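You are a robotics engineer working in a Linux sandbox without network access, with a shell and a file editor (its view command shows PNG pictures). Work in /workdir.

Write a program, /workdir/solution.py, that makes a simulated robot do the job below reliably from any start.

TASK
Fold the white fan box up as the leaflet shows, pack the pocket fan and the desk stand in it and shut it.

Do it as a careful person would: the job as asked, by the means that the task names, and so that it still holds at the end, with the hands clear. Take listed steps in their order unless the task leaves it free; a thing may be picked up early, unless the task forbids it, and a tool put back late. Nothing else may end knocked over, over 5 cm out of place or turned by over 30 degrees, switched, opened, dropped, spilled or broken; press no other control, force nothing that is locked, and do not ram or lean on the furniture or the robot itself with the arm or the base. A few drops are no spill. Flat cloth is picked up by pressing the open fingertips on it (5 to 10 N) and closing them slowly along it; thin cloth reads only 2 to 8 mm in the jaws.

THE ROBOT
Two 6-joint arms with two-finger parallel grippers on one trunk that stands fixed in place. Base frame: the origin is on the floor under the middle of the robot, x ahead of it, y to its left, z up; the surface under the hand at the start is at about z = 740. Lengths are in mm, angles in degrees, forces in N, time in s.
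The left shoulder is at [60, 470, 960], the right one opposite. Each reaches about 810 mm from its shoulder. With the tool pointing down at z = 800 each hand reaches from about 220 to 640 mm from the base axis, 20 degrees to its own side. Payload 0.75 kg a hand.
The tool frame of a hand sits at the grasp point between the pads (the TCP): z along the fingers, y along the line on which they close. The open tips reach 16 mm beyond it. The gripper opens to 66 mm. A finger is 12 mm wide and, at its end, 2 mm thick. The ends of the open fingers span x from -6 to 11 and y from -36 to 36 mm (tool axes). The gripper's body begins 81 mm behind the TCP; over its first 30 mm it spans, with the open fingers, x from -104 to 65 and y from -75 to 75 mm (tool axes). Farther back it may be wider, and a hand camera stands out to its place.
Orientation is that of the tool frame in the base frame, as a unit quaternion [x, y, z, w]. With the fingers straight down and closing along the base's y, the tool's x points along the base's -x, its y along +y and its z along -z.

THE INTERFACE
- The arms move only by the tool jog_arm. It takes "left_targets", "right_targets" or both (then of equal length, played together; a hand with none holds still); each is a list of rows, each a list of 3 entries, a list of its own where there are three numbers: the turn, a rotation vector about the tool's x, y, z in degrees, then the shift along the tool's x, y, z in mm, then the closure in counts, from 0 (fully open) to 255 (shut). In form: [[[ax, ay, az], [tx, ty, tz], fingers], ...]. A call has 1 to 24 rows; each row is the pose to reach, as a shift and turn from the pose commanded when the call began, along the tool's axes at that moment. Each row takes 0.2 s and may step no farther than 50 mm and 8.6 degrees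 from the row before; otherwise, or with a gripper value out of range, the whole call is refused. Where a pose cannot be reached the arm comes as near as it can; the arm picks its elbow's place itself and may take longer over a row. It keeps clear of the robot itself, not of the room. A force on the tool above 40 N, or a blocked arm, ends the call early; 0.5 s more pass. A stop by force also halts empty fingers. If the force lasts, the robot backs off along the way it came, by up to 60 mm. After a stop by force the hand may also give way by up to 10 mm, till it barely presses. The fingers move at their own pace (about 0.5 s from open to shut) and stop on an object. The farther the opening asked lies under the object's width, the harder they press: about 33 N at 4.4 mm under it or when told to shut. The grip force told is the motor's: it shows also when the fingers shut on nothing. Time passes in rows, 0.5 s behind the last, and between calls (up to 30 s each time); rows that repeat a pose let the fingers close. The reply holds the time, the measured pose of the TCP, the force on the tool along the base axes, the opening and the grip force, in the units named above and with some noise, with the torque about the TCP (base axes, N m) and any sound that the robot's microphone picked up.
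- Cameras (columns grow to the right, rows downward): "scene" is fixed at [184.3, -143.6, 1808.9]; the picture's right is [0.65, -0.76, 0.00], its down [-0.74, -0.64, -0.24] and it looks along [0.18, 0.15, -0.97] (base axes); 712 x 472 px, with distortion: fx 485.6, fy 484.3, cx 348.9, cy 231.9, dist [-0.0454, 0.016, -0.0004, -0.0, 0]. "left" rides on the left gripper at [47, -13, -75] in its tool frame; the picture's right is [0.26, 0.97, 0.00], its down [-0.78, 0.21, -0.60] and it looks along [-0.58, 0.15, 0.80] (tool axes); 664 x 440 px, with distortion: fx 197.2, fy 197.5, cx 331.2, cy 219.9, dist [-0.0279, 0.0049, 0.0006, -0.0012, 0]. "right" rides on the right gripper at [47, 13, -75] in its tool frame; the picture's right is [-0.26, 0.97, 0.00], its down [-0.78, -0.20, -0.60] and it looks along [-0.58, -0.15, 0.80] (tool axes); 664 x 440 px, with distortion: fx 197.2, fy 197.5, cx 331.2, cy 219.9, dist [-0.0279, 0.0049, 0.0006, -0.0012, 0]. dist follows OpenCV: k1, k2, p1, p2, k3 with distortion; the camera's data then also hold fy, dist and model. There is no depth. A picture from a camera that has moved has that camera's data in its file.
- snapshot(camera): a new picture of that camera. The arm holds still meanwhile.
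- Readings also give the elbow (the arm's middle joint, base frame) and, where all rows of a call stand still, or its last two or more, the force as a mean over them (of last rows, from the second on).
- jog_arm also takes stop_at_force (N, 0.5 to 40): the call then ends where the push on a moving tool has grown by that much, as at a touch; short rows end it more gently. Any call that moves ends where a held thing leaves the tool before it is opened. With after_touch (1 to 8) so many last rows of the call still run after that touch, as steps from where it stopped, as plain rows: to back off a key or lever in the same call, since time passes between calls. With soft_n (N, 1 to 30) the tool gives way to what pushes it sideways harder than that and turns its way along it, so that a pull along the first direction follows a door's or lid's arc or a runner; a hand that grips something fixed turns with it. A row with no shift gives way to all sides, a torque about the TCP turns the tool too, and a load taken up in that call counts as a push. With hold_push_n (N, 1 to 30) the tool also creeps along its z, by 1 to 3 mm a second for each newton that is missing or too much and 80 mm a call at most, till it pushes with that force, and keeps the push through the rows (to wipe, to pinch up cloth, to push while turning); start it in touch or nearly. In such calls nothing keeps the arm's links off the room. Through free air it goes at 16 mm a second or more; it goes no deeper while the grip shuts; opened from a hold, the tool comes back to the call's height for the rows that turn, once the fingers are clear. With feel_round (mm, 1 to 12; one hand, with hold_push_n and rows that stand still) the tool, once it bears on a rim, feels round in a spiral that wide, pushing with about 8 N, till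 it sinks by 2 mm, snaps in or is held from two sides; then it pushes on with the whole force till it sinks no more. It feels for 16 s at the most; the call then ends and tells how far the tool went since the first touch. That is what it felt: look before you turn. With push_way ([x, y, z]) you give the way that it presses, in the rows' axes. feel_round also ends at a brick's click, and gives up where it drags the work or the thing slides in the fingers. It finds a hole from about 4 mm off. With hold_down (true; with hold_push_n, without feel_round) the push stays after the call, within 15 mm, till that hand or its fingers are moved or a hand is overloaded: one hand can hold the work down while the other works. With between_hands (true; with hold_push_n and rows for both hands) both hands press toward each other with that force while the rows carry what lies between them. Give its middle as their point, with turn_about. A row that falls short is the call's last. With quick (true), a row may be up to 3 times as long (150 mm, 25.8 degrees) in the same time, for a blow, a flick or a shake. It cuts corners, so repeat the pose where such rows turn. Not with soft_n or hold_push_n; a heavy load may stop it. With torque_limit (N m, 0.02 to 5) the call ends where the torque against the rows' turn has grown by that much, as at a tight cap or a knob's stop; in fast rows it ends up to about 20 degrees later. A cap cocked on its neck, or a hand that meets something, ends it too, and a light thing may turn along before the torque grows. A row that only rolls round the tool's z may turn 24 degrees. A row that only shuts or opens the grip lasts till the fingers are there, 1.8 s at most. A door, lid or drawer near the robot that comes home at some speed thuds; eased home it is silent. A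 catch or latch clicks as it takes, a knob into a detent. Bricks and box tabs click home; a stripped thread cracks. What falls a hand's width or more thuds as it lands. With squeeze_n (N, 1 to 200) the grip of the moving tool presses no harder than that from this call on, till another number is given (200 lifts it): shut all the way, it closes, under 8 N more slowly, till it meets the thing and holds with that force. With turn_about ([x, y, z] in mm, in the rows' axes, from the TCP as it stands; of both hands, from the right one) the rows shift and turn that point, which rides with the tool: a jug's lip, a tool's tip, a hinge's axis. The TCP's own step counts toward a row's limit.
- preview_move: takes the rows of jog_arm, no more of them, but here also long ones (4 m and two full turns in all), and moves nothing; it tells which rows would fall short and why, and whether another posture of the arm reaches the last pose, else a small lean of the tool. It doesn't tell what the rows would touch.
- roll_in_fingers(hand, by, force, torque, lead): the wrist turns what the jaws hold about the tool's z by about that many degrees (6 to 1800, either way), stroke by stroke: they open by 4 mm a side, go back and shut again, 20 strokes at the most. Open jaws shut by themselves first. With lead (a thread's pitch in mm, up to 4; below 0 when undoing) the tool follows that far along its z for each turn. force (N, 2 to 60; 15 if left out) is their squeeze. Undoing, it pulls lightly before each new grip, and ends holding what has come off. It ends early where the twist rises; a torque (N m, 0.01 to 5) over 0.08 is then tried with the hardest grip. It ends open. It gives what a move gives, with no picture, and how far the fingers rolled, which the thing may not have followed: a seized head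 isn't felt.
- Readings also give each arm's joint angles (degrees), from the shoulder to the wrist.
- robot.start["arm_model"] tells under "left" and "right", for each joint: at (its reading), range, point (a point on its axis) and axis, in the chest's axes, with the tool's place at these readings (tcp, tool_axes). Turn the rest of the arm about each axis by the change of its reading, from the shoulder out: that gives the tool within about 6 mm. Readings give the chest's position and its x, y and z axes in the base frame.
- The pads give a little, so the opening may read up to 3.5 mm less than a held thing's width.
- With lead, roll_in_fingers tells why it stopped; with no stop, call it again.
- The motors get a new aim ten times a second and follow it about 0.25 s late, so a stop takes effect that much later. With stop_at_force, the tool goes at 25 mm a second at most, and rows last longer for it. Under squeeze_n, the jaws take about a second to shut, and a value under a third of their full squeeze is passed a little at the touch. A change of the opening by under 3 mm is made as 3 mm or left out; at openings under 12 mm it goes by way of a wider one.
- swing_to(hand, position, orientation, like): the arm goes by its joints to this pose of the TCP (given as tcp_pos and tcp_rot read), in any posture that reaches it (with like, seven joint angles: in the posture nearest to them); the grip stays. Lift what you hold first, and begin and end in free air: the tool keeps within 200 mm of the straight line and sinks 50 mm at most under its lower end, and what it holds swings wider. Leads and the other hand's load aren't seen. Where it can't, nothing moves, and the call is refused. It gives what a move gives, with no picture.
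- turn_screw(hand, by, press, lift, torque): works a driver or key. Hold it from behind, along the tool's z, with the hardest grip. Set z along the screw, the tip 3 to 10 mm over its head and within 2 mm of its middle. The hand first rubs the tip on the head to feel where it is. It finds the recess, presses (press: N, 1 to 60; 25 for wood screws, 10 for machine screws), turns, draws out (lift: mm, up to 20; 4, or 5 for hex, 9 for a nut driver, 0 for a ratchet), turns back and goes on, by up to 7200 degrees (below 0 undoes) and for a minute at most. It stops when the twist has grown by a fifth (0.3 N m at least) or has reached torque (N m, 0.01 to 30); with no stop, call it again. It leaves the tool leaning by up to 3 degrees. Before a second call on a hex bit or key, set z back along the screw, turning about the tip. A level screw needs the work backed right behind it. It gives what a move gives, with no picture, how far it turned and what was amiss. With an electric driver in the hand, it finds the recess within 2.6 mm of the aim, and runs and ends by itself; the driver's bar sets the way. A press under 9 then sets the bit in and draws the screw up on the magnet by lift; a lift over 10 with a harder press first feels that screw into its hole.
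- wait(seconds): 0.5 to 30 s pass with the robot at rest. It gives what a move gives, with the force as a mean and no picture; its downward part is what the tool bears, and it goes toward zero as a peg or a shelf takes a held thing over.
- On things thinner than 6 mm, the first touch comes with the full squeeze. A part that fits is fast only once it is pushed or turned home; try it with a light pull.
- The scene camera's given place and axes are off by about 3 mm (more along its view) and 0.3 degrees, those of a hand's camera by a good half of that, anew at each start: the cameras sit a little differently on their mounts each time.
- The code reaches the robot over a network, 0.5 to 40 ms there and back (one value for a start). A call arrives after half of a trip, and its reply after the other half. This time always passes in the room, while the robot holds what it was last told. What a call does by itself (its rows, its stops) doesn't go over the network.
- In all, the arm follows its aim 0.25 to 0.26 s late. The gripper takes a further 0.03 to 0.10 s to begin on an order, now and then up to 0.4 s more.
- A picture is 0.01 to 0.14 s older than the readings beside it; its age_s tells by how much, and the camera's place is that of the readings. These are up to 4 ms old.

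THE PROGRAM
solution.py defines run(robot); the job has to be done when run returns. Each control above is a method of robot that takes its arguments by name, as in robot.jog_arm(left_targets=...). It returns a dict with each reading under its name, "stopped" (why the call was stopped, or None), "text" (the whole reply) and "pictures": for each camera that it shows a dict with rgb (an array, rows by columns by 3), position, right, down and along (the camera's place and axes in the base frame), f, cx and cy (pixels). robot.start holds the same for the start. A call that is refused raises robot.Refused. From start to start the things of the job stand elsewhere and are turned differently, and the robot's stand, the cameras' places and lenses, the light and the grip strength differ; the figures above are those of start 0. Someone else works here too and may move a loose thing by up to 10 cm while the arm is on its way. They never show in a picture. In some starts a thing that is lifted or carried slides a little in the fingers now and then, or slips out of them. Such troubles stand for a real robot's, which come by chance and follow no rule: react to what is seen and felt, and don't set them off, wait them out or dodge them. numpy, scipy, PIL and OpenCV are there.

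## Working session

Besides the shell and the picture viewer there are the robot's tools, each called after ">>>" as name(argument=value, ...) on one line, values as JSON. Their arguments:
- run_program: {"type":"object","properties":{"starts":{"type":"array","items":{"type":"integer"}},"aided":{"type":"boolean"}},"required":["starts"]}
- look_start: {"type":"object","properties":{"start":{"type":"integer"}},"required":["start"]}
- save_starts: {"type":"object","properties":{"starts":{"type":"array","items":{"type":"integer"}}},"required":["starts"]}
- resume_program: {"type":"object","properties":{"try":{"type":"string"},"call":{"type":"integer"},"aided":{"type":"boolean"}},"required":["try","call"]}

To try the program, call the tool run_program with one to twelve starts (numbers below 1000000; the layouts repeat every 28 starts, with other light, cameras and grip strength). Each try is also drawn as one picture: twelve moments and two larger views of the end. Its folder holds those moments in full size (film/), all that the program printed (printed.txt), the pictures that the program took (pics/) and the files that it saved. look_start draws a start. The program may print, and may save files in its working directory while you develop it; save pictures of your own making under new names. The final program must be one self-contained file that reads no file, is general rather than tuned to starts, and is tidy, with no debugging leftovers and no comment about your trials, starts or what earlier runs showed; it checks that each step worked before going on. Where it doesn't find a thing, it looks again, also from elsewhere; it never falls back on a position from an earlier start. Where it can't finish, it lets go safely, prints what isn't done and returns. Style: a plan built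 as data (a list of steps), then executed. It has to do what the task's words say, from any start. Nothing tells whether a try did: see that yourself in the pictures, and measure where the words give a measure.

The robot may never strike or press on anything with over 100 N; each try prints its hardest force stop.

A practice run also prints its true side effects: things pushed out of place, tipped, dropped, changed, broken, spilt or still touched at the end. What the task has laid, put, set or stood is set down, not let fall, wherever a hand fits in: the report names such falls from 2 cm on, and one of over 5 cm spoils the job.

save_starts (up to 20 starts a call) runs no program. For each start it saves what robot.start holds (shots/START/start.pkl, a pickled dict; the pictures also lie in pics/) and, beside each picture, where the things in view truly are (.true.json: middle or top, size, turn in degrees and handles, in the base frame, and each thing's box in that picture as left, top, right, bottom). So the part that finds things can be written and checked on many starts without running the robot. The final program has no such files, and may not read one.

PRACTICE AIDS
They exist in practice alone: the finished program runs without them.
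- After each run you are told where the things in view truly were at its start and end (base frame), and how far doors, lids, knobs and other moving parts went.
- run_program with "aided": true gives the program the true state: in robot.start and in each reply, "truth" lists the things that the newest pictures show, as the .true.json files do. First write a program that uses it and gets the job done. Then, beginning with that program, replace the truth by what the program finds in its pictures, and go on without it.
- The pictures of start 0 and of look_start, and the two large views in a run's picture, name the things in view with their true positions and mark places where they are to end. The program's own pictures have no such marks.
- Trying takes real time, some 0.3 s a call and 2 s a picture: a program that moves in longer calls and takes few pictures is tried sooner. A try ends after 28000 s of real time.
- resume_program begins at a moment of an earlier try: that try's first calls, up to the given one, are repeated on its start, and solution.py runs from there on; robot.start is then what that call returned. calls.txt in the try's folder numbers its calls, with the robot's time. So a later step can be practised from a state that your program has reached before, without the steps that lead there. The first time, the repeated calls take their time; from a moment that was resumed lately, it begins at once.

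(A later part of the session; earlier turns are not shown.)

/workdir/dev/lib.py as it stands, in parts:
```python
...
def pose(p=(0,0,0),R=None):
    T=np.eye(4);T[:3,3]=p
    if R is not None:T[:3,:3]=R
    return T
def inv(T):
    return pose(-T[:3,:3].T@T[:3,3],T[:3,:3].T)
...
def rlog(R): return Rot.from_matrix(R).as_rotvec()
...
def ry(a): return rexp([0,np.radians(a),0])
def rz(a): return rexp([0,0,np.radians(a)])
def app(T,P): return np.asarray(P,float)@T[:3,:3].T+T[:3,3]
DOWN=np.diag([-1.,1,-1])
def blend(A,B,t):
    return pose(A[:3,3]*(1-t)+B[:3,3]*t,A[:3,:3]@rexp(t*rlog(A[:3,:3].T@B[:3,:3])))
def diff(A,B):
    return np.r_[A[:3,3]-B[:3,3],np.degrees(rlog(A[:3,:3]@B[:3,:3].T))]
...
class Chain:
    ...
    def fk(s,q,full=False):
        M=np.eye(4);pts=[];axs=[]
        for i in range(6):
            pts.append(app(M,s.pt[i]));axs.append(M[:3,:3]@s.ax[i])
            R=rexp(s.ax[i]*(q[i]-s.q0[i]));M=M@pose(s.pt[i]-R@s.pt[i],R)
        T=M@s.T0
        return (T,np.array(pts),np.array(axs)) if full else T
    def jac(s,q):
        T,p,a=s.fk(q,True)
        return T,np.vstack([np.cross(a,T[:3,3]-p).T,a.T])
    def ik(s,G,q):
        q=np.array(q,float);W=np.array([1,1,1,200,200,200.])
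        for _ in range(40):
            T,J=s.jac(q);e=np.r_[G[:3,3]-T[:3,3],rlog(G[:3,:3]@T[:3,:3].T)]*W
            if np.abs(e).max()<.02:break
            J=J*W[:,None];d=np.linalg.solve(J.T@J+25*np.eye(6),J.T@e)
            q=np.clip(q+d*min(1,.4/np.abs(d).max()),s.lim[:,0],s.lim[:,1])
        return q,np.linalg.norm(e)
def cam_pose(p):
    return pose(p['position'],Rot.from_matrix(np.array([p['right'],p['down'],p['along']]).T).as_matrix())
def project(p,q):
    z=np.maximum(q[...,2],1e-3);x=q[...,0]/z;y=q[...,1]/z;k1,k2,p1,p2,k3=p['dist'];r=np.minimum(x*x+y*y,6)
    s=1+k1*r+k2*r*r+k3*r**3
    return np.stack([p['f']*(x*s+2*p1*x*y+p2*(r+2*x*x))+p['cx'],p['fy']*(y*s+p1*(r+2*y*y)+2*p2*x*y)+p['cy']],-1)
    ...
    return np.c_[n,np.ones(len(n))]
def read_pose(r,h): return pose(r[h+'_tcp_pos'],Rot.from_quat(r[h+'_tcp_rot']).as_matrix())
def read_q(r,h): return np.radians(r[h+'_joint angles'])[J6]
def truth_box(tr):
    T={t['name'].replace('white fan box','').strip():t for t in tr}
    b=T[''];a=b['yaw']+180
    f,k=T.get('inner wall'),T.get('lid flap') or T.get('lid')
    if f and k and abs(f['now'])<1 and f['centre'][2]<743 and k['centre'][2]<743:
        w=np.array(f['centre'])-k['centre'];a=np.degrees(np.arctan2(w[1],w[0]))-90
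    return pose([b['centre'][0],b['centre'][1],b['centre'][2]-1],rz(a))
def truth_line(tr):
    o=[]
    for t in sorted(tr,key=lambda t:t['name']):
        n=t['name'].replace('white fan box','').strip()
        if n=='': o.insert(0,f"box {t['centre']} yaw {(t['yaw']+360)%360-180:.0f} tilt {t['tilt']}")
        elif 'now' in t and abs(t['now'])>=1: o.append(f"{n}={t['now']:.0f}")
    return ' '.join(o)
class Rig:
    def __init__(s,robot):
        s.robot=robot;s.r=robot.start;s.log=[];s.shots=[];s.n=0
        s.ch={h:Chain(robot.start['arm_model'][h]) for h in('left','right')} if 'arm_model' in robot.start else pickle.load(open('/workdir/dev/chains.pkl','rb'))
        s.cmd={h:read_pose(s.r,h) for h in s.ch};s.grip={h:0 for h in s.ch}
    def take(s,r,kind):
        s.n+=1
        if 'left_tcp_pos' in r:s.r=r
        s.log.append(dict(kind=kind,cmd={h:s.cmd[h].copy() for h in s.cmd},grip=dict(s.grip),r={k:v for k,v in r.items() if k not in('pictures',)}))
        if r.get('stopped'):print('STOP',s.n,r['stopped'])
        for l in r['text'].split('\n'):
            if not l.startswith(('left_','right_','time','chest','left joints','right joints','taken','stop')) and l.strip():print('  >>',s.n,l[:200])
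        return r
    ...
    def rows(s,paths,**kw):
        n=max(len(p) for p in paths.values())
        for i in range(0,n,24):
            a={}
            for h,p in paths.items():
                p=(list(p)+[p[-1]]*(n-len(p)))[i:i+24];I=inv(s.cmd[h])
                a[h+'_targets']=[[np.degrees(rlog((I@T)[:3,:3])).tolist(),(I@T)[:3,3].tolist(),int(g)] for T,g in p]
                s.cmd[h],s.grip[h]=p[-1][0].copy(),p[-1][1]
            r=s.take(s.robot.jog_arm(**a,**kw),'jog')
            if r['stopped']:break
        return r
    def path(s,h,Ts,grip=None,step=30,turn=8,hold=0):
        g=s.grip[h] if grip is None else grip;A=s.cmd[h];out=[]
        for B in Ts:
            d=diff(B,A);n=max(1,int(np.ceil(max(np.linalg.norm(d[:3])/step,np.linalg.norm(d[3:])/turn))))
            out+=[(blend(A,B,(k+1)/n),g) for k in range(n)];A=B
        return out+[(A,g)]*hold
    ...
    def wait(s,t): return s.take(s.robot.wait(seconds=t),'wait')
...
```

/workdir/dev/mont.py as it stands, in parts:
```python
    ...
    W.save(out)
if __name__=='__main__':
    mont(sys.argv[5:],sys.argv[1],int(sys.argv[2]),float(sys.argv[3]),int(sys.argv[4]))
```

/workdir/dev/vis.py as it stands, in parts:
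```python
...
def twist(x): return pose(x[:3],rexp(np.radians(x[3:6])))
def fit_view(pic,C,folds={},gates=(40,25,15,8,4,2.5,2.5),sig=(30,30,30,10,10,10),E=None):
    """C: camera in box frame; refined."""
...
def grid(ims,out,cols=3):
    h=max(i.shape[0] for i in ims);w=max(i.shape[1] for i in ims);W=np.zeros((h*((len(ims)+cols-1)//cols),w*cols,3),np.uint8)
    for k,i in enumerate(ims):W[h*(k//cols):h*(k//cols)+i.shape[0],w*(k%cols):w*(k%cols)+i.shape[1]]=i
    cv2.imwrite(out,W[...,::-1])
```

View /tmp/m.png

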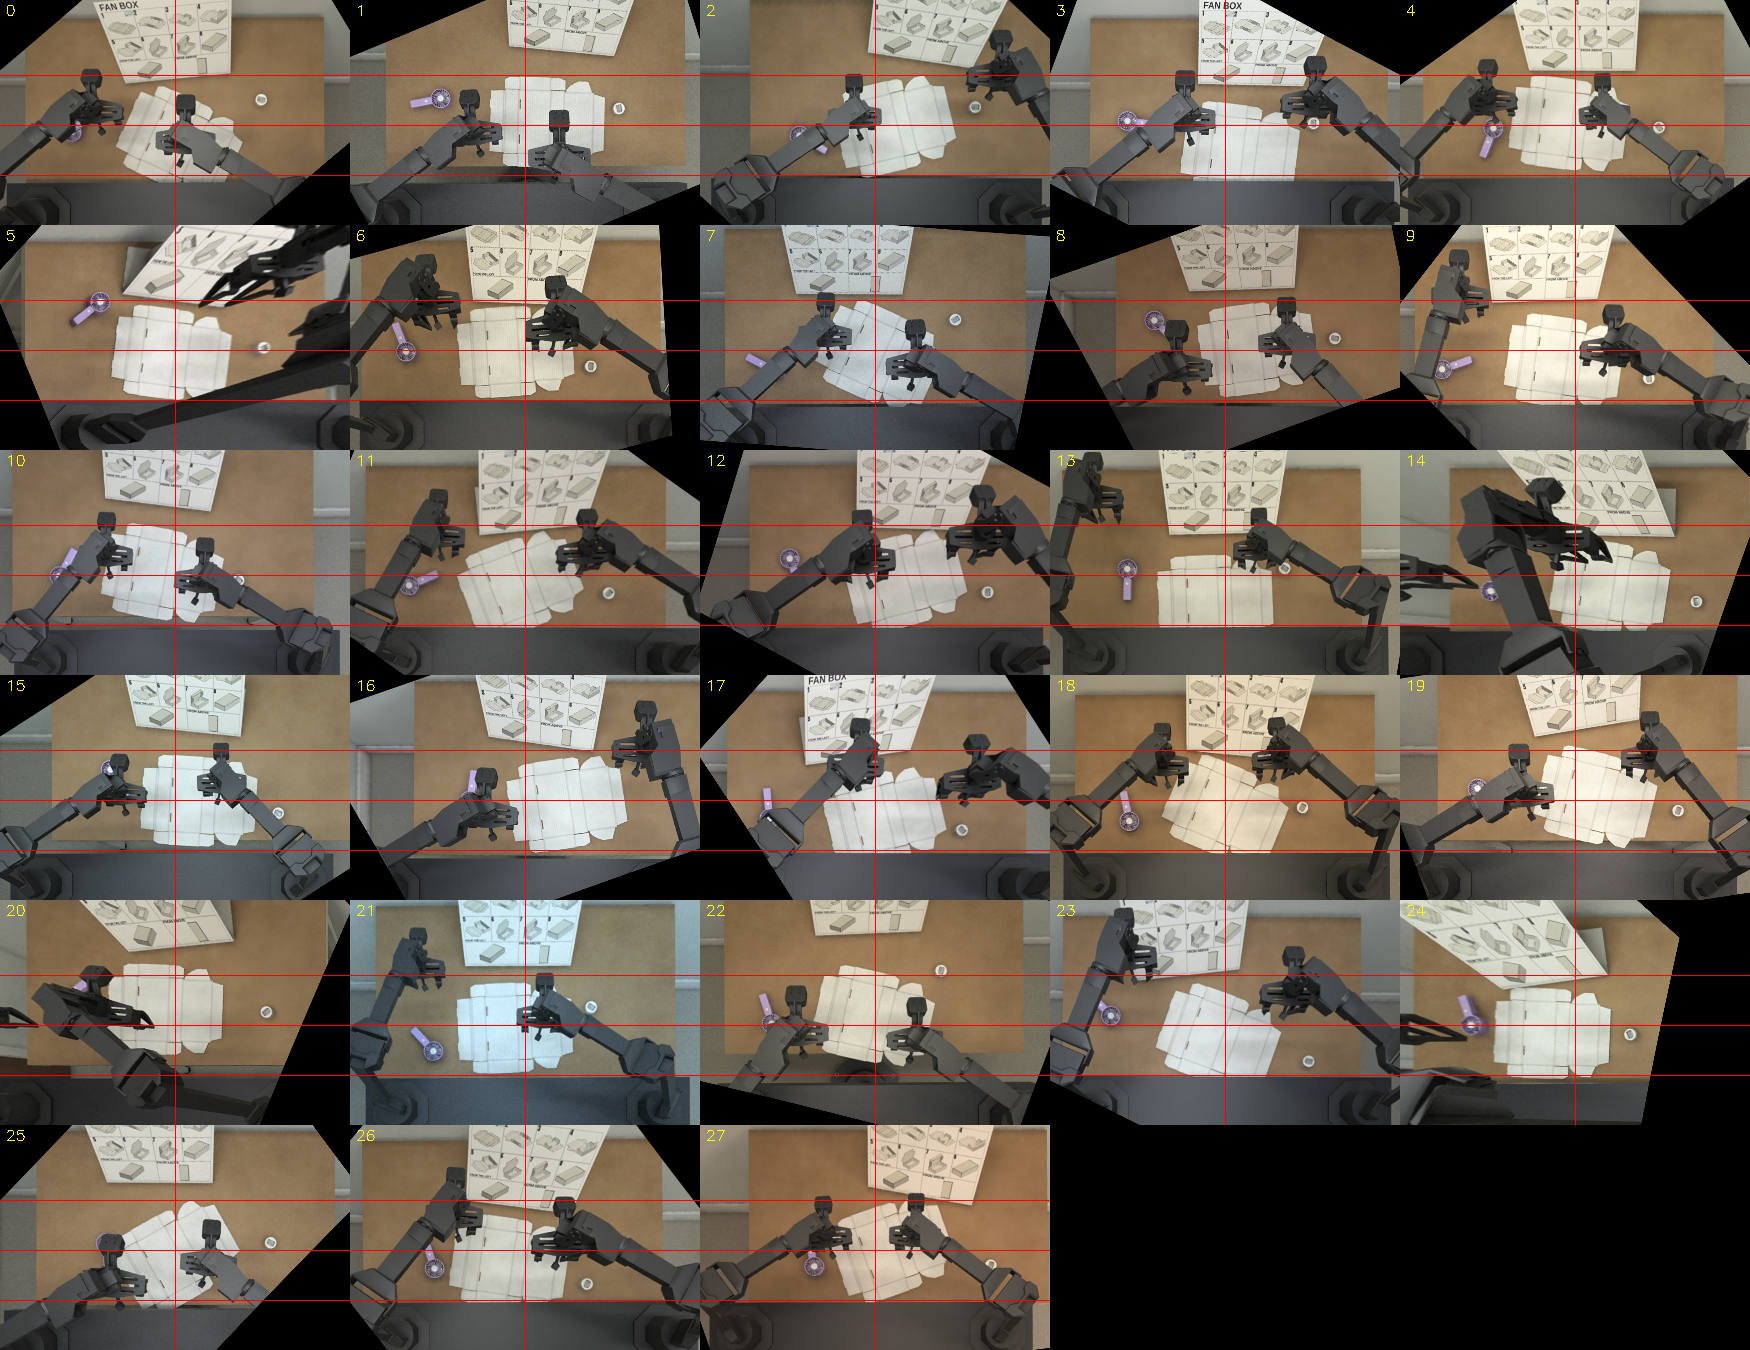

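```bash
cd /workdir
cat > dev/core.py <<'E'
from vis import *
from scipy.optimize import least_squares
TIP=pose([0,0,16.5])
SAG=np.array([0,.114,.125,.6,.2,.8]);RUB=np.array([.03,.88,.5,.17,.26,.15]);STIFF=np.array([3,4.4,4,.85,2.5,.6])
HANDS=('left','right')
def aim(yaw,lean=0,roll=0): return rz(yaw)@ry(-lean)@DOWN@rz(roll)
class Unreachable(Exception):pass
class Arm:
    def __init__(s,name,start):
        s.name=name;s.ch=Chain(start['arm_model'][name]);s.off=np.zeros(6);s.tool=TIP.copy()
        s.mount=inv(read_pose(start,name))@cam_pose(start['pictures'][name]);s.camfix=np.eye(4)
        s.read(start);s.cmd=s.ch.fk(s.q);s.want=s.q.copy();s.way=np.zeros(6);s.grip=0;s.push=np.zeros(3);s.bias=np.zeros((2,6))
    def read(s,r):
        q=read_q(r,s.name);T,J=s.ch.jac(q);J=J[:3];s.q=q+J.T@np.linalg.solve(J@J.T+9000*np.eye(3),np.array(r[s.name+'_tcp_pos'])-T[:3,3])
        s.force=np.array(r[s.name+'_ft_force']);s.width=r[s.name+'_grip_width']
    def tip(s,q=None): return s.ch.fk((s.q if q is None else q)+s.off)@s.tool
    def eye(s,q=None): return s.ch.fk((s.q if q is None else q)+s.off)@s.mount@s.camfix
    def solve(s,T,q):
        q,e=s.ch.ik(T@inv(s.tool),q+s.off);q=q-s.off
        if e>1 or q[2]<np.radians(14) or (q<s.ch.lim[:,0]+.04).any() or (q>s.ch.lim[:,1]-.04).any():raise Unreachable(f'{s.name} {T[:3,3]} q={np.degrees(q)} e={e:.1f}')
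        return q
    def order(s,q,way,push):
        T,p,a=s.ch.fk(q,True)
        def torque(x,f,j):t=(a*np.cross(x-p,f)).sum(1)/1000;t[j+1:]=0;return t
        g=sum(torque(x,[0,0,-9.81*m],j) for m,x,j in((.8,(p[1]+p[2])/2,1),(.75,.4*p[2]+.6*p[3],2),(.4,(p[3]+p[4])/2,3),(.1,(p[4]+p[5])/2,4),(.8,app(T,[-15,0,-95]),5)))
        b=np.where(way>0,s.bias[0],s.bias[1])*np.abs(way)
        return s.ch.fk(q+np.radians(RUB*way-SAG*g+b+torque(app(T,TIP[:3,3]),push,5)/STIFF))
    def plan(s,pts,step,turn):
        """pts: (tip pose, opening or None, push or None) -> rows"""
        A=s.tip(s.want);rows=[];q=s.want;g=s.grip;f=s.push;way=s.way
        for B,w,F in pts:
            B=A if B is None else B;G=g if w is None else 255*(1-w/66);F=f if F is None else np.array(F,float)
            d=diff(B,A);n=max(1,int(np.ceil(max(np.linalg.norm(d[:3])/step,np.linalg.norm(d[3:])/turn))))
            for k in np.arange(1,n+1)/n:
                q1=s.solve(blend(A,B,k),q);dq=np.degrees(q1-q);way=np.clip(way+dq/.06,-1,1);q=q1
                rows.append((s.order(q,way,f+(F-f)*k),g+(G-g)*k))
            A,g,f=B,G,F
        s.want,s.way,s.push=q,way,f
        return rows
class Bot:
    def __init__(s,robot):
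        s.arm={h:Arm(h,robot.start) for h in HANDS};s.n=0;s.scenefix=np.eye(4);s.box=None;s.folds={};s.attach(robot)
    def attach(s,robot):s.robot=robot;s.log=[];s.shots=[];s.r=robot.start;s.out=open('out.txt','a',buffering=1)
    def say(s,*a):print(s.n,*a,file=s.out)
    def take(s,r):
        s.n+=1;s.r=r
        if 'left_tcp_pos' in r:
            for a in s.arm.values():a.read(r)
        s.log.append(dict(n=s.n,r={k:v for k,v in r.items() if k not in('pictures','text')},**{h:dict(q=a.q,want=a.want,cmd=a.cmd,push=a.push,tip=a.tip(),goal=a.tip(a.want)) for h,a in s.arm.items()}))
        for l in r['text'].split('\n'):
            if not l.startswith(('left_','right_','time','chest','left joints','right joints','taken','stops so')) and l.strip():s.say('>>',l[:220])
        return r
    def swing(s,h,T):
        a=s.arm[h];q=a.solve(T,a.q);C=a.ch.fk(q)
        r=s.robot.swing_to(hand=h,position=C[:3,3].tolist(),orientation=Rot.from_matrix(C[:3,:3]).as_quat().tolist(),like=np.insert(np.degrees(q),2,0).tolist())
        a.cmd=C;a.way=np.zeros(6);a.push=np.zeros(3);s.take(r);a.want=a.q.copy()
    def play(s,rows,**kw):
        n=max(map(len,rows.values()));rows={h:[(s.arm[h].cmd,s.arm[h].grip)]+r+r[-1:]*(n-len(r)) for h,r in rows.items()}
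        fine={h:[] for h in rows}
        for i in range(n):
            D=[diff(r[i+1][0],r[i][0]) for r in rows.values()];m=max(1,int(np.ceil(max(max(np.linalg.norm(d[:3])/48,np.linalg.norm(d[3:])/8.4) for d in D))))
            for h,r in rows.items():fine[h]+=[(blend(r[i][0],r[i+1][0],(k+1)/m),r[i+1][1]) for k in range(m)]
        n=len(fine[h]);size=int(np.ceil(n/np.ceil(n/24)))
        for i in range(0,n,size):
            arg={}
            for h,r in fine.items():
                a=s.arm[h];I=inv(a.cmd);r=r[i:i+size]
                arg[h+'_targets']=[[np.degrees(rlog((I@T)[:3,:3])).tolist(),(I@T)[:3,3].tolist(),int(round(g))] for T,g in r];a.cmd,a.grip=r[-1]
            r=s.take(s.robot.jog_arm(**arg,**kw))
            if r['stopped'] or 'out of reach' in r['text']:raise RuntimeError('stopped')
        return r
    def go(s,step=30,turn=7,hold=0,kw={},**paths):
        rows={h:s.arm[h].plan([(p,None,None) if isinstance(p,np.ndarray) else (tuple(p)+(None,None))[:3] for p in pts],step,turn) for h,pts in paths.items()}
        n=max(map(len,rows.values()))
        return s.play({h:r+r[-1:]*(n-len(r)+hold) for h,r in rows.items()},**kw)
    def settle(s,*hands,tol=1.,tries=3):
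        for _ in range(tries):
            rows={}
            for h in hands:
                a=s.arm[h];e=np.degrees(a.want-a.q)
                if np.linalg.norm(diff(a.tip(),a.tip(a.want))[:3])<tol:continue
                for j in range(6):
                    if abs(a.way[j])>.9:a.bias[int(a.way[j]<0),j]=np.clip(a.bias[int(a.way[j]<0),j]+.6*e[j],-.5,.5)
                a.way=np.where(np.abs(e)>.07,np.sign(e),0);rows[h]=[(a.order(a.want,a.way,a.push),a.grip)]
            if not rows:break
            s.play(rows)
    def snap(s,c,tag=''):
        r=s.take(s.robot.snapshot(camera=c));p=r['pictures'][c]
        v=dict(cam=c,tag=tag,n=s.n,pic=p,q={h:a.q for h,a in s.arm.items()},truth=r.get('truth'),eye=cam_pose(p)@s.scenefix if c=='scene' else s.arm[c].eye(),tips={h:a.tip() for h,a in s.arm.items()},box=s.box,folds=dict(s.folds))
        s.shots.append(v);return v
    def state(s,tag=''):
        I=inv(s.box)
        s.say(tag,*[f"{h[0]}:{(I@a.tip())[:3,3]} e{I[:3,:3]@diff(a.tip(),a.tip(a.want))[:3]} w{a.width:.0f} f{(I[:3,:3]@a.force).round(0)}" for h,a in s.arm.items()],'|',truth_line(s.r.get('truth',[])))
    def save(s):pickle.dump(dict(log=s.log,shots=s.shots),open('log.pkl','wb'))
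    def mark(s):
        pickle.dump({k:v for k,v in s.__dict__.items() if k not in('robot','log','shots','out','r')},open(f'state{s.n}.pkl','wb'));s.say('MARK',s.n)
    def calibrate(s,views):
        obs=[]
        for v in views:
            C,n,rms,H=fit_view(v['pic'],inv(s.box)@v['eye'])
            if n>60 and rms<.5:
                cov=np.linalg.inv(H)*1.5**2+np.diag([.4,.4,.4,.08,.08,.08])**2;obs.append((v,C,np.linalg.cholesky(np.linalg.inv(cov)).T))
        B0=s.box
        def put(x):
            s.box=B0@pose([x[0],x[1],0],rz(x[2]));s.scenefix=twist(x[3:9])
            for a,y in zip(s.arm.values(),x[9:].reshape(2,12)):a.off=np.radians(y[:6]);a.camfix=twist(y[6:])
        sig=np.r_[50,50,20,3,3,5,.3,.3,.3,[1,1,1,2,2,2.5,2,2,2,.2,.2,.2]*2]
        def res(x):
            put(x);r=[x/sig]
            for v,C,W in obs:
                E=cam_pose(v['pic'])@s.scenefix if v['cam']=='scene' else s.arm[v['cam']].eye(v['q'][v['cam']])
                r.append(W@diff(inv(s.box@C)@E,np.eye(4)))
            return np.concatenate(r)
        f=least_squares(res,np.zeros(33),x_scale=sig,max_nfev=8);put(f.x)
        s.say('cal',len(obs),len(views),np.linalg.norm(f.fun[33:].reshape(-1,6),axis=1),f.x[:3],f.x[9:21],f.x[21:])
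def resume(robot,path):
    b=Bot.__new__(Bot);b.__dict__.update(pickle.load(open(path,'rb')));b.attach(robot);return b
def at(b,u,v,z,yaw=0,lean=0,roll=0): return b.box@pose([u,v,z],aim(yaw,lean,roll))
PARK={'left':pose([300,400,950],aim(-20)),'right':pose([300,-400,950],aim(20))}
def begin(robot):
    b=Bot(robot);b.box=truth_box(robot.start['truth'])
    b.go(step=45,**{h:[PARK[h]] for h in HANDS});V=[b.snap('scene')]
    c=b.box[:3,3]
    for h,sg in(('left',1),('right',-1)):
        for x,y,z,yaw,lean,roll in((330,200,130,-90,0,0),(400,160,90,-50,20,30),(330,60,130,-90,20,-50),(450,40,110,-45,35,-30),(320,-30,110,-80,30,40),(300,120,90,-120,10,0)):
            b.go(step=45,**{h:[pose([x,sg*y+.5*(c[1]-30),740+z],aim(sg*yaw,lean,sg*roll))]});V.append(b.snap(h))
        b.go(step=45,**{h:[PARK[h]]})
    b.calibrate(V);b.say('box err',diff(b.box,truth_box(b.r['truth'])));b.mark()
    return b
E
cat > solution.py <<'E'
import sys; sys.path.insert(0,'/workdir/dev')
from core import *
def run(robot):
    b=begin(robot)
    try: exp(b)
    finally: b.save()
def exp(b):
    H=lambda z:at(b,0,-30,z,90,35)
    b.go(right=[(H(60),66),H(12)],hold=1);b.state('hover');b.settle('right');b.state('settled')
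    b.go(right=[(H(3),66,[0,0,0]),(H(3),66,[0,0,-10])],step=3);b.state('hold')
    L=lambda v,z:at(b,0,v,z,-90,35)
    b.go(left=[(L(190,60),0),L(190,10)],hold=1);b.state('hover');b.settle('left');b.state('settled')
    b.go(left=[L(187,0),(L(187,0),0,[0,0,-3])],step=3);b.state('down');b.snap('left')
    b.go(left=[L(177,0),(L(176,0),0,[0,-5,-2])],step=3);b.state('touch');b.snap('left')
    for a in(3,6,10,15,20,30,45,60,75,90):
        r=np.radians(a);b.go(left=[(L(124+51*np.cos(r),51*np.sin(r)),0,[0,-4,0])],step=4);b.state(a)
        b.snap('scene');b.state(a)
    b.go(left=[(L(200,70),0,[0,0,0])]);b.snap('scene');b.state('off');b.snap('left')
    b.take(b.robot.wait(seconds=5));b.snap('scene');b.state('later')
E
cat > dev/show.py <<'E'
import sys,glob; sys.path.insert(0,'/workdir/dev')
from vis import *
def last(): return sorted(glob.glob('/workdir/runs/*_start*'),key=lambda p:__import__('os').path.getmtime(p))[-1]
if __name__=='__main__':
    d=last() if sys.argv[1]=='-' else glob.glob('/workdir/runs/'+sys.argv[1]+'*')[0]
    L=pickle.load(open(d+'/log.pkl','rb'));ims=[];ns=[int(x) for x in sys.argv[3:]]
    S=[s for s in L['shots'] if s['n'] in ns] if ns[0]>0 else L['shots'][ns[0]:]
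    for s in S:
        im=s['pic']['rgb']
        if s['cam']=='scene':
            c=project(s['pic'],app(inv(s['eye'])@s['box'],[0,-20,40]));r=s['pic']['f']*290/np.linalg.norm(s['eye'][:3,3]-s['box'][:3,3])
            im=cv2.resize(cv2.getRectSubPix(im,(int(2*r),int(1.5*r)),tuple(map(float,c))),(500,375),interpolation=cv2.INTER_CUBIC)
        else: im=cv2.resize(im[::-1,::-1],(500,331),interpolation=cv2.INTER_AREA)
        im=im.copy();cv2.putText(im,f"{s['n']} {s['cam']} {s['tag']}",(4,14),0,.5,(255,255,0));ims.append(im)
    grid(ims,'/tmp/m.png',int(sys.argv[2]))
E
```

```text
(no output)
```

>>> run_program(starts=[21], aided=true)

```text
start 21: the program ran to its end; ended at 72 s after 65 calls; force stops 0; side effects: fan box is still touched; picture: runs/006_start21/film.png
truly, at the start (base frame, mm): white fan box middle [393.0, 94.0, 741.0], turned -178.0 degrees; pocket fan middle [329.0, 394.0, 751.0], turned 43.0 degrees; white fan box inside top [393.0, 93.0, 743.0], turned -178.0 degrees; desk stand middle [471.0, -259.0, 748.0], turned -125.0 degrees; white fan box inner wall middle [388.0, 244.0, 741.0], turned to -0.0 degrees (shut 90.0, open 0.0); white fan box wall top middle [389.0, 215.0, 741.0], turned to -0.0 degrees (shut 90.0, open 0.0); white fan box front wall middle [390.0, 185.0, 741.0], turned to -0.0 degrees (shut 90.0, open 0.0); white fan box left front ear middle [543.0, 189.0, 741.0], turned to -0.0 degrees (shut 90.0, open 0.0); white fan box right back ear middle [243.0, -1.0, 741.0], turned to 0.0 degrees (shut 90.0, open 0.0); white fan box right lid wing middle [258.0, -90.0, 741.0], turned to 0.0 degrees (shut 90.0, open 0.0); white fan box back wall middle [396.0, 4.0, 741.0], turned to -0.0 degrees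 (shut 90.0, open 0.0); white fan box right side middle [240.0, 89.0, 741.0], turned to 0.0 degrees (shut 90.0, open 0.0); white fan box lid middle [399.0, -82.0, 741.0], turned to -0.0 degrees (shut 90.0, open 0.0); white fan box left side middle [546.0, 99.0, 741.0], turned to 0.0 degrees (shut 90.0, open 0.0); white fan box lid flap middle [402.0, -163.0, 741.0], turned to -0.0 degrees (shut 90.0, open 0.0); white fan box right front ear middle [237.0, 179.0, 741.0], turned to -0.0 degrees (shut 90.0, open 0.0)
truly, at the end (base frame, mm): white fan box middle [394.0, 96.0, 741.0], turned -178.0 degrees; pocket fan middle [329.0, 394.0, 751.0], turned 43.0 degrees; white fan box inside top [394.0, 94.0, 743.0], turned -178.0 degrees; desk stand middle [471.0, -259.0, 748.0], turned -125.0 degrees; white fan box back wall middle [397.0, 5.0, 742.0], turned to 0.0 degrees (shut 90.0, open 0.0); white fan box inner wall middle [389.0, 246.0, 742.0], turned to -0.0 degrees (shut 90.0, open 0.0); white fan box wall top middle [390.0, 216.0, 742.0], turned to -0.0 degrees (shut 90.0, open 0.0); white fan box front wall middle [391.0, 186.0, 742.0], turned to -0.0 degrees (shut 90.0, open 0.0); white fan box lid middle [399.0, -80.0, 742.0], turned to -0.0 degrees (shut 90.0, open 0.0); white fan box left side middle [547.0, 100.0, 742.0], turned to 0.0 degrees (shut 90.0, open 0.0); white fan box right side middle [241.0, 91.0, 742.0], turned to 0.0 degrees (shut 90.0, open 0.0); white fan box left back ear middle [550.0, 10.0, 742.0], turned to 0.0 degrees (shut 90.0, open 0.0); white fan box right back ear middle [244.0, 1.0, 742.0], turned to 0.0 degrees (shut 90.0, open 0.0); white fan box left front ear middle [544.0, 190.0, 742.0], turned to 0.0 degrees (shut 90.0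, open 0.0); white fan box right front ear middle [238.0, 181.0, 742.0], turned to 0.0 degrees (shut 90.0, open 0.0); white fan box left lid wing middle [541.0, -79.0, 742.0], turned to 0.0 degrees (shut 90.0, open 0.0)
truly, parts that move: white fan box inner wall turns from 90 (shut) to 0 (open) degrees: -0 at the start, -0 to -0 on the way, -0 at the end; white fan box wall top turns from 90 (shut) to 0 (open) degrees: -0 at the start, -0 to -0 on the way, -0 at the end; white fan box front wall turns from 90 (shut) to 0 (open) degrees: -0 at the start, -0 to -0 on the way, -0 at the end; white fan box left front ear turns from 90 (shut) to 0 (open) degrees: -0 at the start, -0 to -0 on the way, 0 at the end; white fan box right back ear turns from 90 (shut) to 0 (open) degrees: 0 at the start, 0 to 0 on the way, 0 at the end; white fan box right lid wing turns from 90 (shut) to 0 (open) degrees: 0 at the start, 0 to 0 on the way, 0 at the end; white fan box back wall turns from 90 (shut) to 0 (open) degrees: -0 at the start, -0 to -0 on the way, 0 at the end; white fan box right side turns from 90 (shut) to 0 (open) degrees: 0 at the start, 0 to 0 on the way, 0 at the end
```

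```bash
cd /workdir; cat $(ls -dt runs/*_start* | head -1)/out.txt
```

```text
28 cal 13 13 [0.8 1.3 2.  1.1 1.2 1.3 1.  1.3 1.4 0.8 1.2 0.9 0.9] [-0.6  2.3  0.2] [-0.7 -0.1  0.3  0.5  0.6 -0.7  1.5 -1.  -1.4  0.  -0.  -0. ] [ 0.5 -0.2  0.5 -0.  -1.6  0.9 -1.8 -0.3 -3.1  0.  -0.   0. ]
28 box err [-0.6  2.2  0.   0.   0.   0.2]
28 MARK 28
29 hover l:[-81.  309.2 218.7] e[ 3.3 -0.4 10. ] w66 f[ 1. -1. -1.] r:[  3.3 -23.1  25.2] e[ 3.3  6.9 13.2] w66 f[-6. -7.  4.] | box [393.0, 94.0, 741.0] yaw 2 tilt 0
32 settled l:[-80.9 309.2 218.8] e[ 3.3 -0.4 10.2] w66 f[ 2. -1.  0.] r:[  0.6 -28.7  15.8] e[0.6 1.3 3.8] w66 f[-2. -2.  1.] | box [393.0, 94.0, 741.0] yaw 2 tilt 0
33 hold l:[-80.8 309.2 218.9] e[ 3.4 -0.4 10.2] w66 f[ 2. -1. -0.] r:[  1.7 -27.2   7.5] e[1.7 2.8 4.5] w66 f[-6. -7. 16.] | box [393.0, 95.0, 741.0] yaw 2 tilt 0
34 hover l:[  6.6 188.2  15.4] e[ 6.6 -1.8  5.4] w0 f[-3.  1.  4.] r:[  1.8 -27.1   7.4] e[1.8 3.  4.4] w66 f[-5. -6. 17.] | box [394.0, 95.0, 741.0] yaw 2 tilt 0
36 settled l:[  0.3 190.   10.5] e[ 0.3 -0.   0.5] w0 f[ 7. -1. -5.] r:[  1.8 -27.1   7.4] e[1.8 3.  4.4] w66 f[-5. -8. 17.] | box [394.0, 95.0, 741.0] yaw 2 tilt 0
37 down l:[  1.4 187.    3.7] e[ 1.4 -0.   3.7] w0 f[-11.   7.  19.] r:[  2.1 -27.    7.3] e[2.1 3.1 4.3] w66 f[-3. -4. 15.] | box [394.0, 95.0, 741.0] yaw 2 tilt 0
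39 touch l:[  1.8 186.4   3.6] e[ 1.8 10.4  3.6] w0 f[-16.  21.  29.] r:[  2.4 -27.1   7. ] e[2.4 2.9 4. ] w66 f[-1. -2. 15.] | box [394.0, 95.0, 741.0] yaw 2 tilt 0
41 3 l:[  2.3 168.9   9.2] e[ 2.3 -6.   6.6] w0 f[-1.  1. -5.] r:[  2.1 -26.8   7.2] e[2.1 3.3 4.2] w66 f[-1. -4. 16.] | box [394.0, 95.0, 741.0] yaw 2 tilt 0
42 3 l:[  2.3 168.9   9.2] e[ 2.3 -6.   6.6] w0 f[-1.  1. -5.] r:[  2.1 -26.8   7.2] e[2.1 3.3 4.2] w66 f[-1. -4. 16.] | box [394.0, 95.0, 741.0] yaw 2 tilt 0
43 6 l:[  5.  168.1  14.9] e[ 5.  -6.6  9.6] w0 f[ 4. -2. -6.] r:[  2.1 -26.8   7.2] e[2.1 3.3 4.2] w66 f[-1. -2. 16.] | box [394.0, 95.0, 741.0] yaw 2 tilt 0
44 6 l:[  5.  168.1  14.9] e[ 5.  -6.6  9.6] w0 f[ 4. -2. -6.] r:[  2.1 -26.8   7.2] e[2.1 3.3 4.2] w66 f[-1. -2. 16.] | box [394.0, 95.0, 741.0] yaw 2 tilt 0
45 10 l:[  1.2 169.   16.4] e[ 1.3 -5.3  7.6] w0 f[ 6. -2. -7.] r:[  2.2 -26.7   7.2] e[2.2 3.3 4.2] w66 f[ 0. -3. 15.] | box [394.0, 95.0, 741.0] yaw 2 tilt 0
46 10 l:[  1.2 169.   16.4] e[ 1.3 -5.3  7.6] w0 f[ 6. -2. -7.] r:[  2.2 -26.7   7.2] e[2.2 3.3 4.2] w66 f[ 0. -3. 15.] | box [394.0, 95.0, 741.0] yaw 2 tilt 0
47 15 l:[  1.4 168.6  20.5] e[ 1.4 -4.6  7.3] w0 f[ 6. -2. -6.] r:[  2.2 -26.7   7.2] e[2.2 3.3 4.2] w66 f[-1. -2. 14.] | box [394.0, 95.0, 741.0] yaw 2 tilt 0
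48 15 l:[  1.4 168.6  20.5] e[ 1.4 -4.6  7.3] w0 f[ 6. -2. -6.] r:[  2.2 -26.7   7.2] e[2.2 3.3 4.2] w66 f[-1. -2. 14.] | box [394.0, 95.0, 741.0] yaw 2 tilt 0
49 20 l:[  1.3 168.4  24.3] e[ 1.3 -3.6  6.9] w0 f[ 5. -1. -6.] r:[  2.2 -26.7   7.2] e[2.2 3.3 4.2] w66 f[-1. -2. 15.] | box [394.0, 95.0, 741.0] yaw 2 tilt 0
50 20 l:[  1.3 168.4  24.3] e[ 1.3 -3.6  6.9] w0 f[ 5. -1. -6.] r:[  2.2 -26.7   7.2] e[2.2 3.3 4.2] w66 f[-1. -2. 15.] | box [394.0, 95.0, 741.0] yaw 2 tilt 0
51 30 l:[  1.9 163.4  32.6] e[ 1.9 -4.8  7.1] w0 f[-1.  0. -5.] r:[  2.2 -26.7   7.2] e[2.2 3.3 4.2] w66 f[-1. -2. 16.] | box [394.0, 95.0, 741.0] yaw 2 tilt 0
52 30 l:[  1.9 163.4  32.6] e[ 1.9 -4.8  7.1] w0 f[-1.  0. -5.] r:[  2.2 -26.7   7.2] e[2.2 3.3 4.2] w66 f[-1. -2. 16.] | box [394.0, 95.0, 741.0] yaw 2 tilt 0
53 45 l:[  2.5 155.1  43.3] e[ 2.5 -5.   7.2] w0 f[-0.  0. -5.] r:[  2.2 -26.6   7.2] e[2.2 3.4 4.2] w66 f[-1. -3. 15.] | box [394.0, 95.0, 741.0] yaw 2 tilt 0
54 45 l:[  2.5 155.1  43.3] e[ 2.5 -5.   7.2] w0 f[-0.  0. -5.] r:[  2.2 -26.6   7.2] e[2.2 3.4 4.2] w66 f[-1. -3. 15.] | box [394.0, 95.0, 741.0] yaw 2 tilt 0
55 60 l:[  2.2 145.   51.8] e[ 2.2 -4.5  7.6] w0 f[-2. -0. -5.] r:[  2.2 -26.5   7.2] e[2.2 3.5 4.2] w66 f[-1. -2. 16.] | box [394.0, 96.0, 741.0] yaw 2 tilt 0
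56 60 l:[  2.2 145.   51.8] e[ 2.2 -4.5  7.6] w0 f[-2. -0. -5.] r:[  2.2 -26.5   7.2] e[2.2 3.5 4.2] w66 f[-1. -2. 16.] | box [394.0, 96.0, 741.0] yaw 2 tilt 0
57 75 l:[  2.7 132.7  57.1] e[ 2.7 -4.5  7.8] w0 f[-1.  2. -5.] r:[  2.2 -26.5   7.2] e[2.2 3.5 4.2] w66 f[-0. -3. 15.] | box [394.0, 96.0, 741.0] yaw 2 tilt 0
58 75 l:[  2.7 132.7  57.1] e[ 2.7 -4.5  7.8] w0 f[-1.  2. -5.] r:[  2.2 -26.5   7.2] e[2.2 3.5 4.2] w66 f[-0. -3. 15.] | box [394.0, 96.0, 741.0] yaw 2 tilt 0
59 90 l:[ -0.1 121.2  51.8] e[-0.  -2.8  0.8] w0 f[-5.  3.  4.] r:[  2.2 -26.5   7.2] e[2.2 3.5 4.2] w66 f[-1. -3. 15.] | box [394.0, 96.0, 741.0] yaw 2 tilt 0
60 90 l:[ -0.1 121.2  51.8] e[-0.  -2.8  0.8] w0 f[-5.  3.  4.] r:[  2.2 -26.5   7.2] e[2.2 3.5 4.2] w66 f[-1. -3. 15.] | box [394.0, 96.0, 741.0] yaw 2 tilt 0
62 off l:[  2.4 199.1  75.4] e[ 2.4 -0.9  5.4] w0 f[ 6. -1. -5.] r:[  2.2 -26.3   7.4] e[2.2 3.7 4.4] w66 f[-2. -3. 15.] | box [394.0, 96.0, 741.0] yaw 2 tilt 0
65 later l:[  0.9 199.2  75.5] e[ 0.9 -0.8  5.5] w0 f[ 4. -1. -5.] r:[  2.2 -26.2   7.5] e[2.2 3.8 4.5] w66 f[-2. -2. 15.] | box [394.0, 96.0, 741.0] yaw 2 tilt 0
```

```bash
cd /workdir; python3 - <<'E'
s=open('dev/core.py').read()
s=s.replace("b.go(step=45,**{h:[PARK[h]] for h in HANDS});V=[b.snap('scene')]","[b.swing(h,PARK[h]) for h in HANDS];V=[b.snap('scene')]")
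s=s.replace("""    def state(s,tag=''):
        I=inv(s.box)
        s.say(tag,*[f"{h[0]}:{(I@a.tip())[:3,3]} e{I[:3,:3]@diff(a.tip(),a.tip(a.want))[:3]} w{a.width:.0f} f{(I[:3,:3]@a.force).round(0)}" for h,a in s.arm.items()],'|',truth_line(s.r.get('truth',[])))""",
"""    def state(s,tag='',hs='lr',tr=True):
        I=inv(s.box);f=lambda x,p=1:','.join(f'{v:.{p}f}' for v in x)
        s.say(tag,*[f"{h[0]}:{f((I@a.tip())[:3,3])} e{f(I[:3,:3]@diff(a.tip(),a.tip(a.want))[:3])} w{a.width:.0f} f{f(I[:3,:3]@a.force,0)}" for h,a in s.arm.items() if h[0] in hs],truth_line(s.r.get('truth',[])) if tr else '')""")
s+='''
def tipat(b,u,v,z,R,finger=0,w=66):
    """Pose that puts the inner edge of one fingertip (finger=+-1 along the tool's y) at u,v,z."""
    return b.box@pose(np.array([u,v,z])-R[:,1]*finger*w/2,R)
'''
open('dev/core.py','w').write(s)
s=open('dev/lib.py').read()
s=s.replace("""f"box {t['centre']} yaw {(t['yaw']+360)%360-180:.0f} tilt {t['tilt']}\"""","""'| %d,%d,%d y%.0f'%(*t['centre'],(t['yaw']+360)%360-180)+(f" tilt{t['tilt']}" if t['tilt'] else '')""")
s=s.replace("""o.append(f"{n}={t['now']:.0f}")""","""o.append(f"{SHORT.get(n,n)}={t['now']:.0f}")""")
s=s.replace("def truth_line","SHORT={'front wall':'front','wall top':'rim','inner wall':'inner','back wall':'back','lid flap':'flap','left side':'Fs','right side':'Ns','left front ear':'Ffe','right front ear':'Nfe','left back ear':'Fbe','right back ear':'Nbe','left lid wing':'Fw','right lid wing':'Nw'}\ndef truth_line")
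open('dev/lib.py','w').write(s)
E
cat > solution.py <<'E'
import sys; sys.path.insert(0,'/workdir/dev')
from core import *
def run(robot):
    b=begin(robot)
    try: exp(b)
    finally: b.save()
def exp(b):
    H=lambda z:at(b,0,-30,z,90,35)
    b.go(right=[(H(60),66)]);b.go(right=[H(14)],step=10);b.state('hover','r',0);b.settle('right');b.state('settled','r',0)
    b.go(right=[(H(6),66,[0,0,0]),(H(6),66,[0,0,-6])],step=3);b.state('hold','r',0)
    R=aim(-90,20,90);fi=-np.sign(R[2,1])
    L=lambda v,z:tipat(b,0,v,z,R,fi)
    b.say('offset',(inv(b.box)@L(0,0))[:3,3])
    b.go(left=[(L(190,60),66)])
    for v,z,st in((190,30,10),(190,20,3),(180,20,3),(190,20,3),(190,30,3),(190,20,3),(182,8,3)):
        b.go(left=[L(v,z)],step=st);b.state((v,z),'l',0)
    b.settle('left');b.state('settled','l',0)
    for z in(5,3,1,0,-1):
        b.go(left=[L(182,z)],step=2);b.state(z,'l',0)
    b.snap('left')
    for v in(178,174,170):
        b.go(left=[L(v,-1)],step=2);b.state(v,'l',0)
    for z in(0,1,2,4,6,9,12,16,20):
        b.go(left=[L(169-z*z/100,z)],step=1);b.state(z,'l')
    b.snap('left');b.snap('scene')
    for a in(30,45,60,75,90):
        r=np.radians(a);b.go(left=[L(124+44*np.cos(r),44*np.sin(r))],step=4);b.state(a,'l')
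    b.snap('scene');b.state('full','')
    b.go(left=[L(220,60)]);b.snap('scene');b.state('off','');b.snap('left')
    b.take(b.robot.wait(seconds=5));b.snap('scene');b.state('later','')
E
```

```text
(no output)
```

>>> run_program(starts=[21], aided=true)

```text
start 21: the program crashed; ended at 46 s after 32 calls; force stops 0; side effects: fan box is still touched; picture: runs/007_start21/film.png
truly, at the start (base frame, mm): white fan box middle [393.0, 94.0, 741.0], turned -178.0 degrees; pocket fan middle [329.0, 394.0, 751.0], turned 43.0 degrees; white fan box inside top [393.0, 93.0, 743.0], turned -178.0 degrees; desk stand middle [471.0, -259.0, 748.0], turned -125.0 degrees; white fan box inner wall middle [388.0, 244.0, 741.0], turned to -0.0 degrees (shut 90.0, open 0.0); white fan box wall top middle [389.0, 215.0, 741.0], turned to -0.0 degrees (shut 90.0, open 0.0); white fan box front wall middle [390.0, 185.0, 741.0], turned to -0.0 degrees (shut 90.0, open 0.0); white fan box left front ear middle [543.0, 189.0, 741.0], turned to -0.0 degrees (shut 90.0, open 0.0); white fan box right back ear middle [243.0, -1.0, 741.0], turned to 0.0 degrees (shut 90.0, open 0.0); white fan box right lid wing middle [258.0, -90.0, 741.0], turned to 0.0 degrees (shut 90.0, open 0.0); white fan box back wall middle [396.0, 4.0, 741.0], turned to -0.0 degrees (shut 90.0, open 0.0); white fan box right side middle [240.0, 89.0, 741.0], turned to 0.0 degrees (shut 90.0, open 0.0); white fan box lid middle [399.0, -82.0, 741.0], turned to -0.0 degrees (shut 90.0, open 0.0); white fan box left side middle [546.0, 99.0, 741.0], turned to 0.0 degrees (shut 90.0, open 0.0); white fan box lid flap middle [402.0, -163.0, 741.0], turned to -0.0 degrees (shut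 90.0, open 0.0); white fan box right front ear middle [237.0, 179.0, 741.0], turned to -0.0 degrees (shut 90.0, open 0.0)
truly, at the end (base frame, mm): white fan box middle [394.0, 95.0, 741.0], turned -178.0 degrees; pocket fan middle [329.0, 394.0, 751.0], turned 43.0 degrees; white fan box inside top [394.0, 93.0, 743.0], turned -178.0 degrees; desk stand middle [471.0, -259.0, 748.0], turned -125.0 degrees; white fan box back wall middle [396.0, 4.0, 741.0], turned to 0.0 degrees (shut 90.0, open 0.0); white fan box front wall middle [391.0, 185.0, 742.0], turned to 0.0 degrees (shut 90.0, open 0.0); white fan box lid middle [399.0, -81.0, 742.0], turned to -0.0 degrees (shut 90.0, open 0.0); white fan box right side middle [240.0, 90.0, 742.0], turned to 0.0 degrees (shut 90.0, open 0.0); white fan box left side middle [547.0, 100.0, 742.0], turned to 0.0 degrees (shut 90.0, open 0.0); white fan box wall top middle [390.0, 215.0, 742.0], turned to -0.0 degrees (shut 90.0, open 0.0); white fan box right back ear middle [243.0, 0.0, 742.0], turned to 0.0 degrees (shut 90.0, open 0.0); white fan box left back ear middle [549.0, 10.0, 742.0], turned to 0.0 degrees (shut 90.0, open 0.0); white fan box inner wall middle [389.0, 245.0, 742.0], turned to -0.0 degrees (shut 90.0, open 0.0); white fan box right lid wing middle [258.0, -89.0, 742.0], turned to 0.0 degrees (shut 90.0, open 0.0); white fan box left lid wing middle [541.0, -80.0, 742.0], turned to 0.0 degrees (shut 90.0, open 0.0); white fan box right front ear middle [238.0, 180.0, 742.0], turned to 0.0 degrees (shut 90.0, open 0.0)
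truly, parts that move: white fan box inner wall turns from 90 (shut) to 0 (open) degrees: -0 at the start, -0 to -0 on the way, -0 at the end; white fan box wall top turns from 90 (shut) to 0 (open) degrees: -0 at the start, -0 to -0 on the way, -0 at the end; white fan box front wall turns from 90 (shut) to 0 (open) degrees: -0 at the start, -0 to -0 on the way, 0 at the end; white fan box left front ear turns from 90 (shut) to 0 (open) degrees: -0 at the start, -0 to -0 on the way, -0 at the end; white fan box right back ear turns from 90 (shut) to 0 (open) degrees: 0 at the start, 0 to 0 on the way, 0 at the end; white fan box right lid wing turns from 90 (shut) to 0 (open) degrees: 0 at the start, 0 to 0 on the way, 0 at the end; white fan box back wall turns from 90 (shut) to 0 (open) degrees: -0 at the start, -0 to -0 on the way, 0 at the end; white fan box right side turns from 90 (shut) to 0 (open) degrees: 0 at the start, 0 to 0 on the way, 0 at the end
Traceback (most recent call last):
  File "solution.py", line 5, in run
    try: exp(b)
         ~~~^^^
  File "solution.py", line 14, in exp
    b.go(left=[(L(190,60),66)])
    ~~~~^^^^^^^^^^^^^^^^^^^^^^^
  File "/workdir/dev/core.py", line 73, in go
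    rows={h:s.arm[h].plan([(p,None,None) if isinstance(p,np.ndarray) else (tuple(p)+(None,None))[:3] for p in pts],step,turn) for h,pts in paths.items()}
            ~~~~~~~~~~~~~^^^^^^^^^^^^^^^^^^^^^^^^^^^^^^^^^^^^^^^^^^^^^^^^^^^^^^^^^^^^^^^^^^^^^^^^^^^^^^^^^^^^^^^^^^^^^^^^^^^^
  File "/workdir/dev/core.py", line 35, in plan
    q1=s.solve(blend(A,B,k),q);dq=np.degrees(q1-q);way=np.clip(way+dq/.06,-1,1);q=q1
  File "/workdir/dev/core.py", line 20, in solve
    if e>1 or q[2]<np.radians(14) or (q<s.ch.lim[:,0]+.04).any() or (q>s.ch.lim[:,1]-.04).any():raise Unreachable(f'{s.name} {T[:3,3]} q={np.degrees(q)} e={e:.1f}')
                                                                                                ^^^^^^^^^^^^^^^^^^^^^^^^^^^^^^^^^^^^^^^^^^^^^^^^^^^^^^^^^^^^^^^^^^^^
core.Unreachable: left [386.3 254.7 811.3] q=[  24.3   16.9  118.7   29.    38.2 -174.4] e=5.0
```

```bash
cd /workdir; cat $(ls -dt runs/*_start* | head -1)/out.txt; python3 dev/show.py - 3 -6
```

```text
29 cal 13 13 [0.9 1.3 1.6 0.8 0.9 1.2 1.2 1.  1.3 1.3 1.  0.6 0.9] [-0.6  1.9  0.2] [-0.7 -0.   0.3  0.4  0.6 -0.6  1.2 -0.9 -1.5  0.  -0.1 -0.1] [ 0.5 -0.2  0.5 -0.1 -1.6  0.9 -1.6 -0.3 -3.3  0.  -0.   0. ]
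29 box err [-0.6  1.9  0.   0.   0.   0.2]
29 MARK 29
31 hover r:-0.1,-29.5,14.2 e-0.1,0.5,0.2 w66 f-6,-6,3 
31 settled r:-0.1,-29.5,14.2 e-0.1,0.5,0.2 w66 f-6,-6,3 
32 hold r:0.4,-28.9,7.4 e0.4,1.1,1.4 w66 f-2,-4,11 
32 offset [  0.  -31.   11.3]
```

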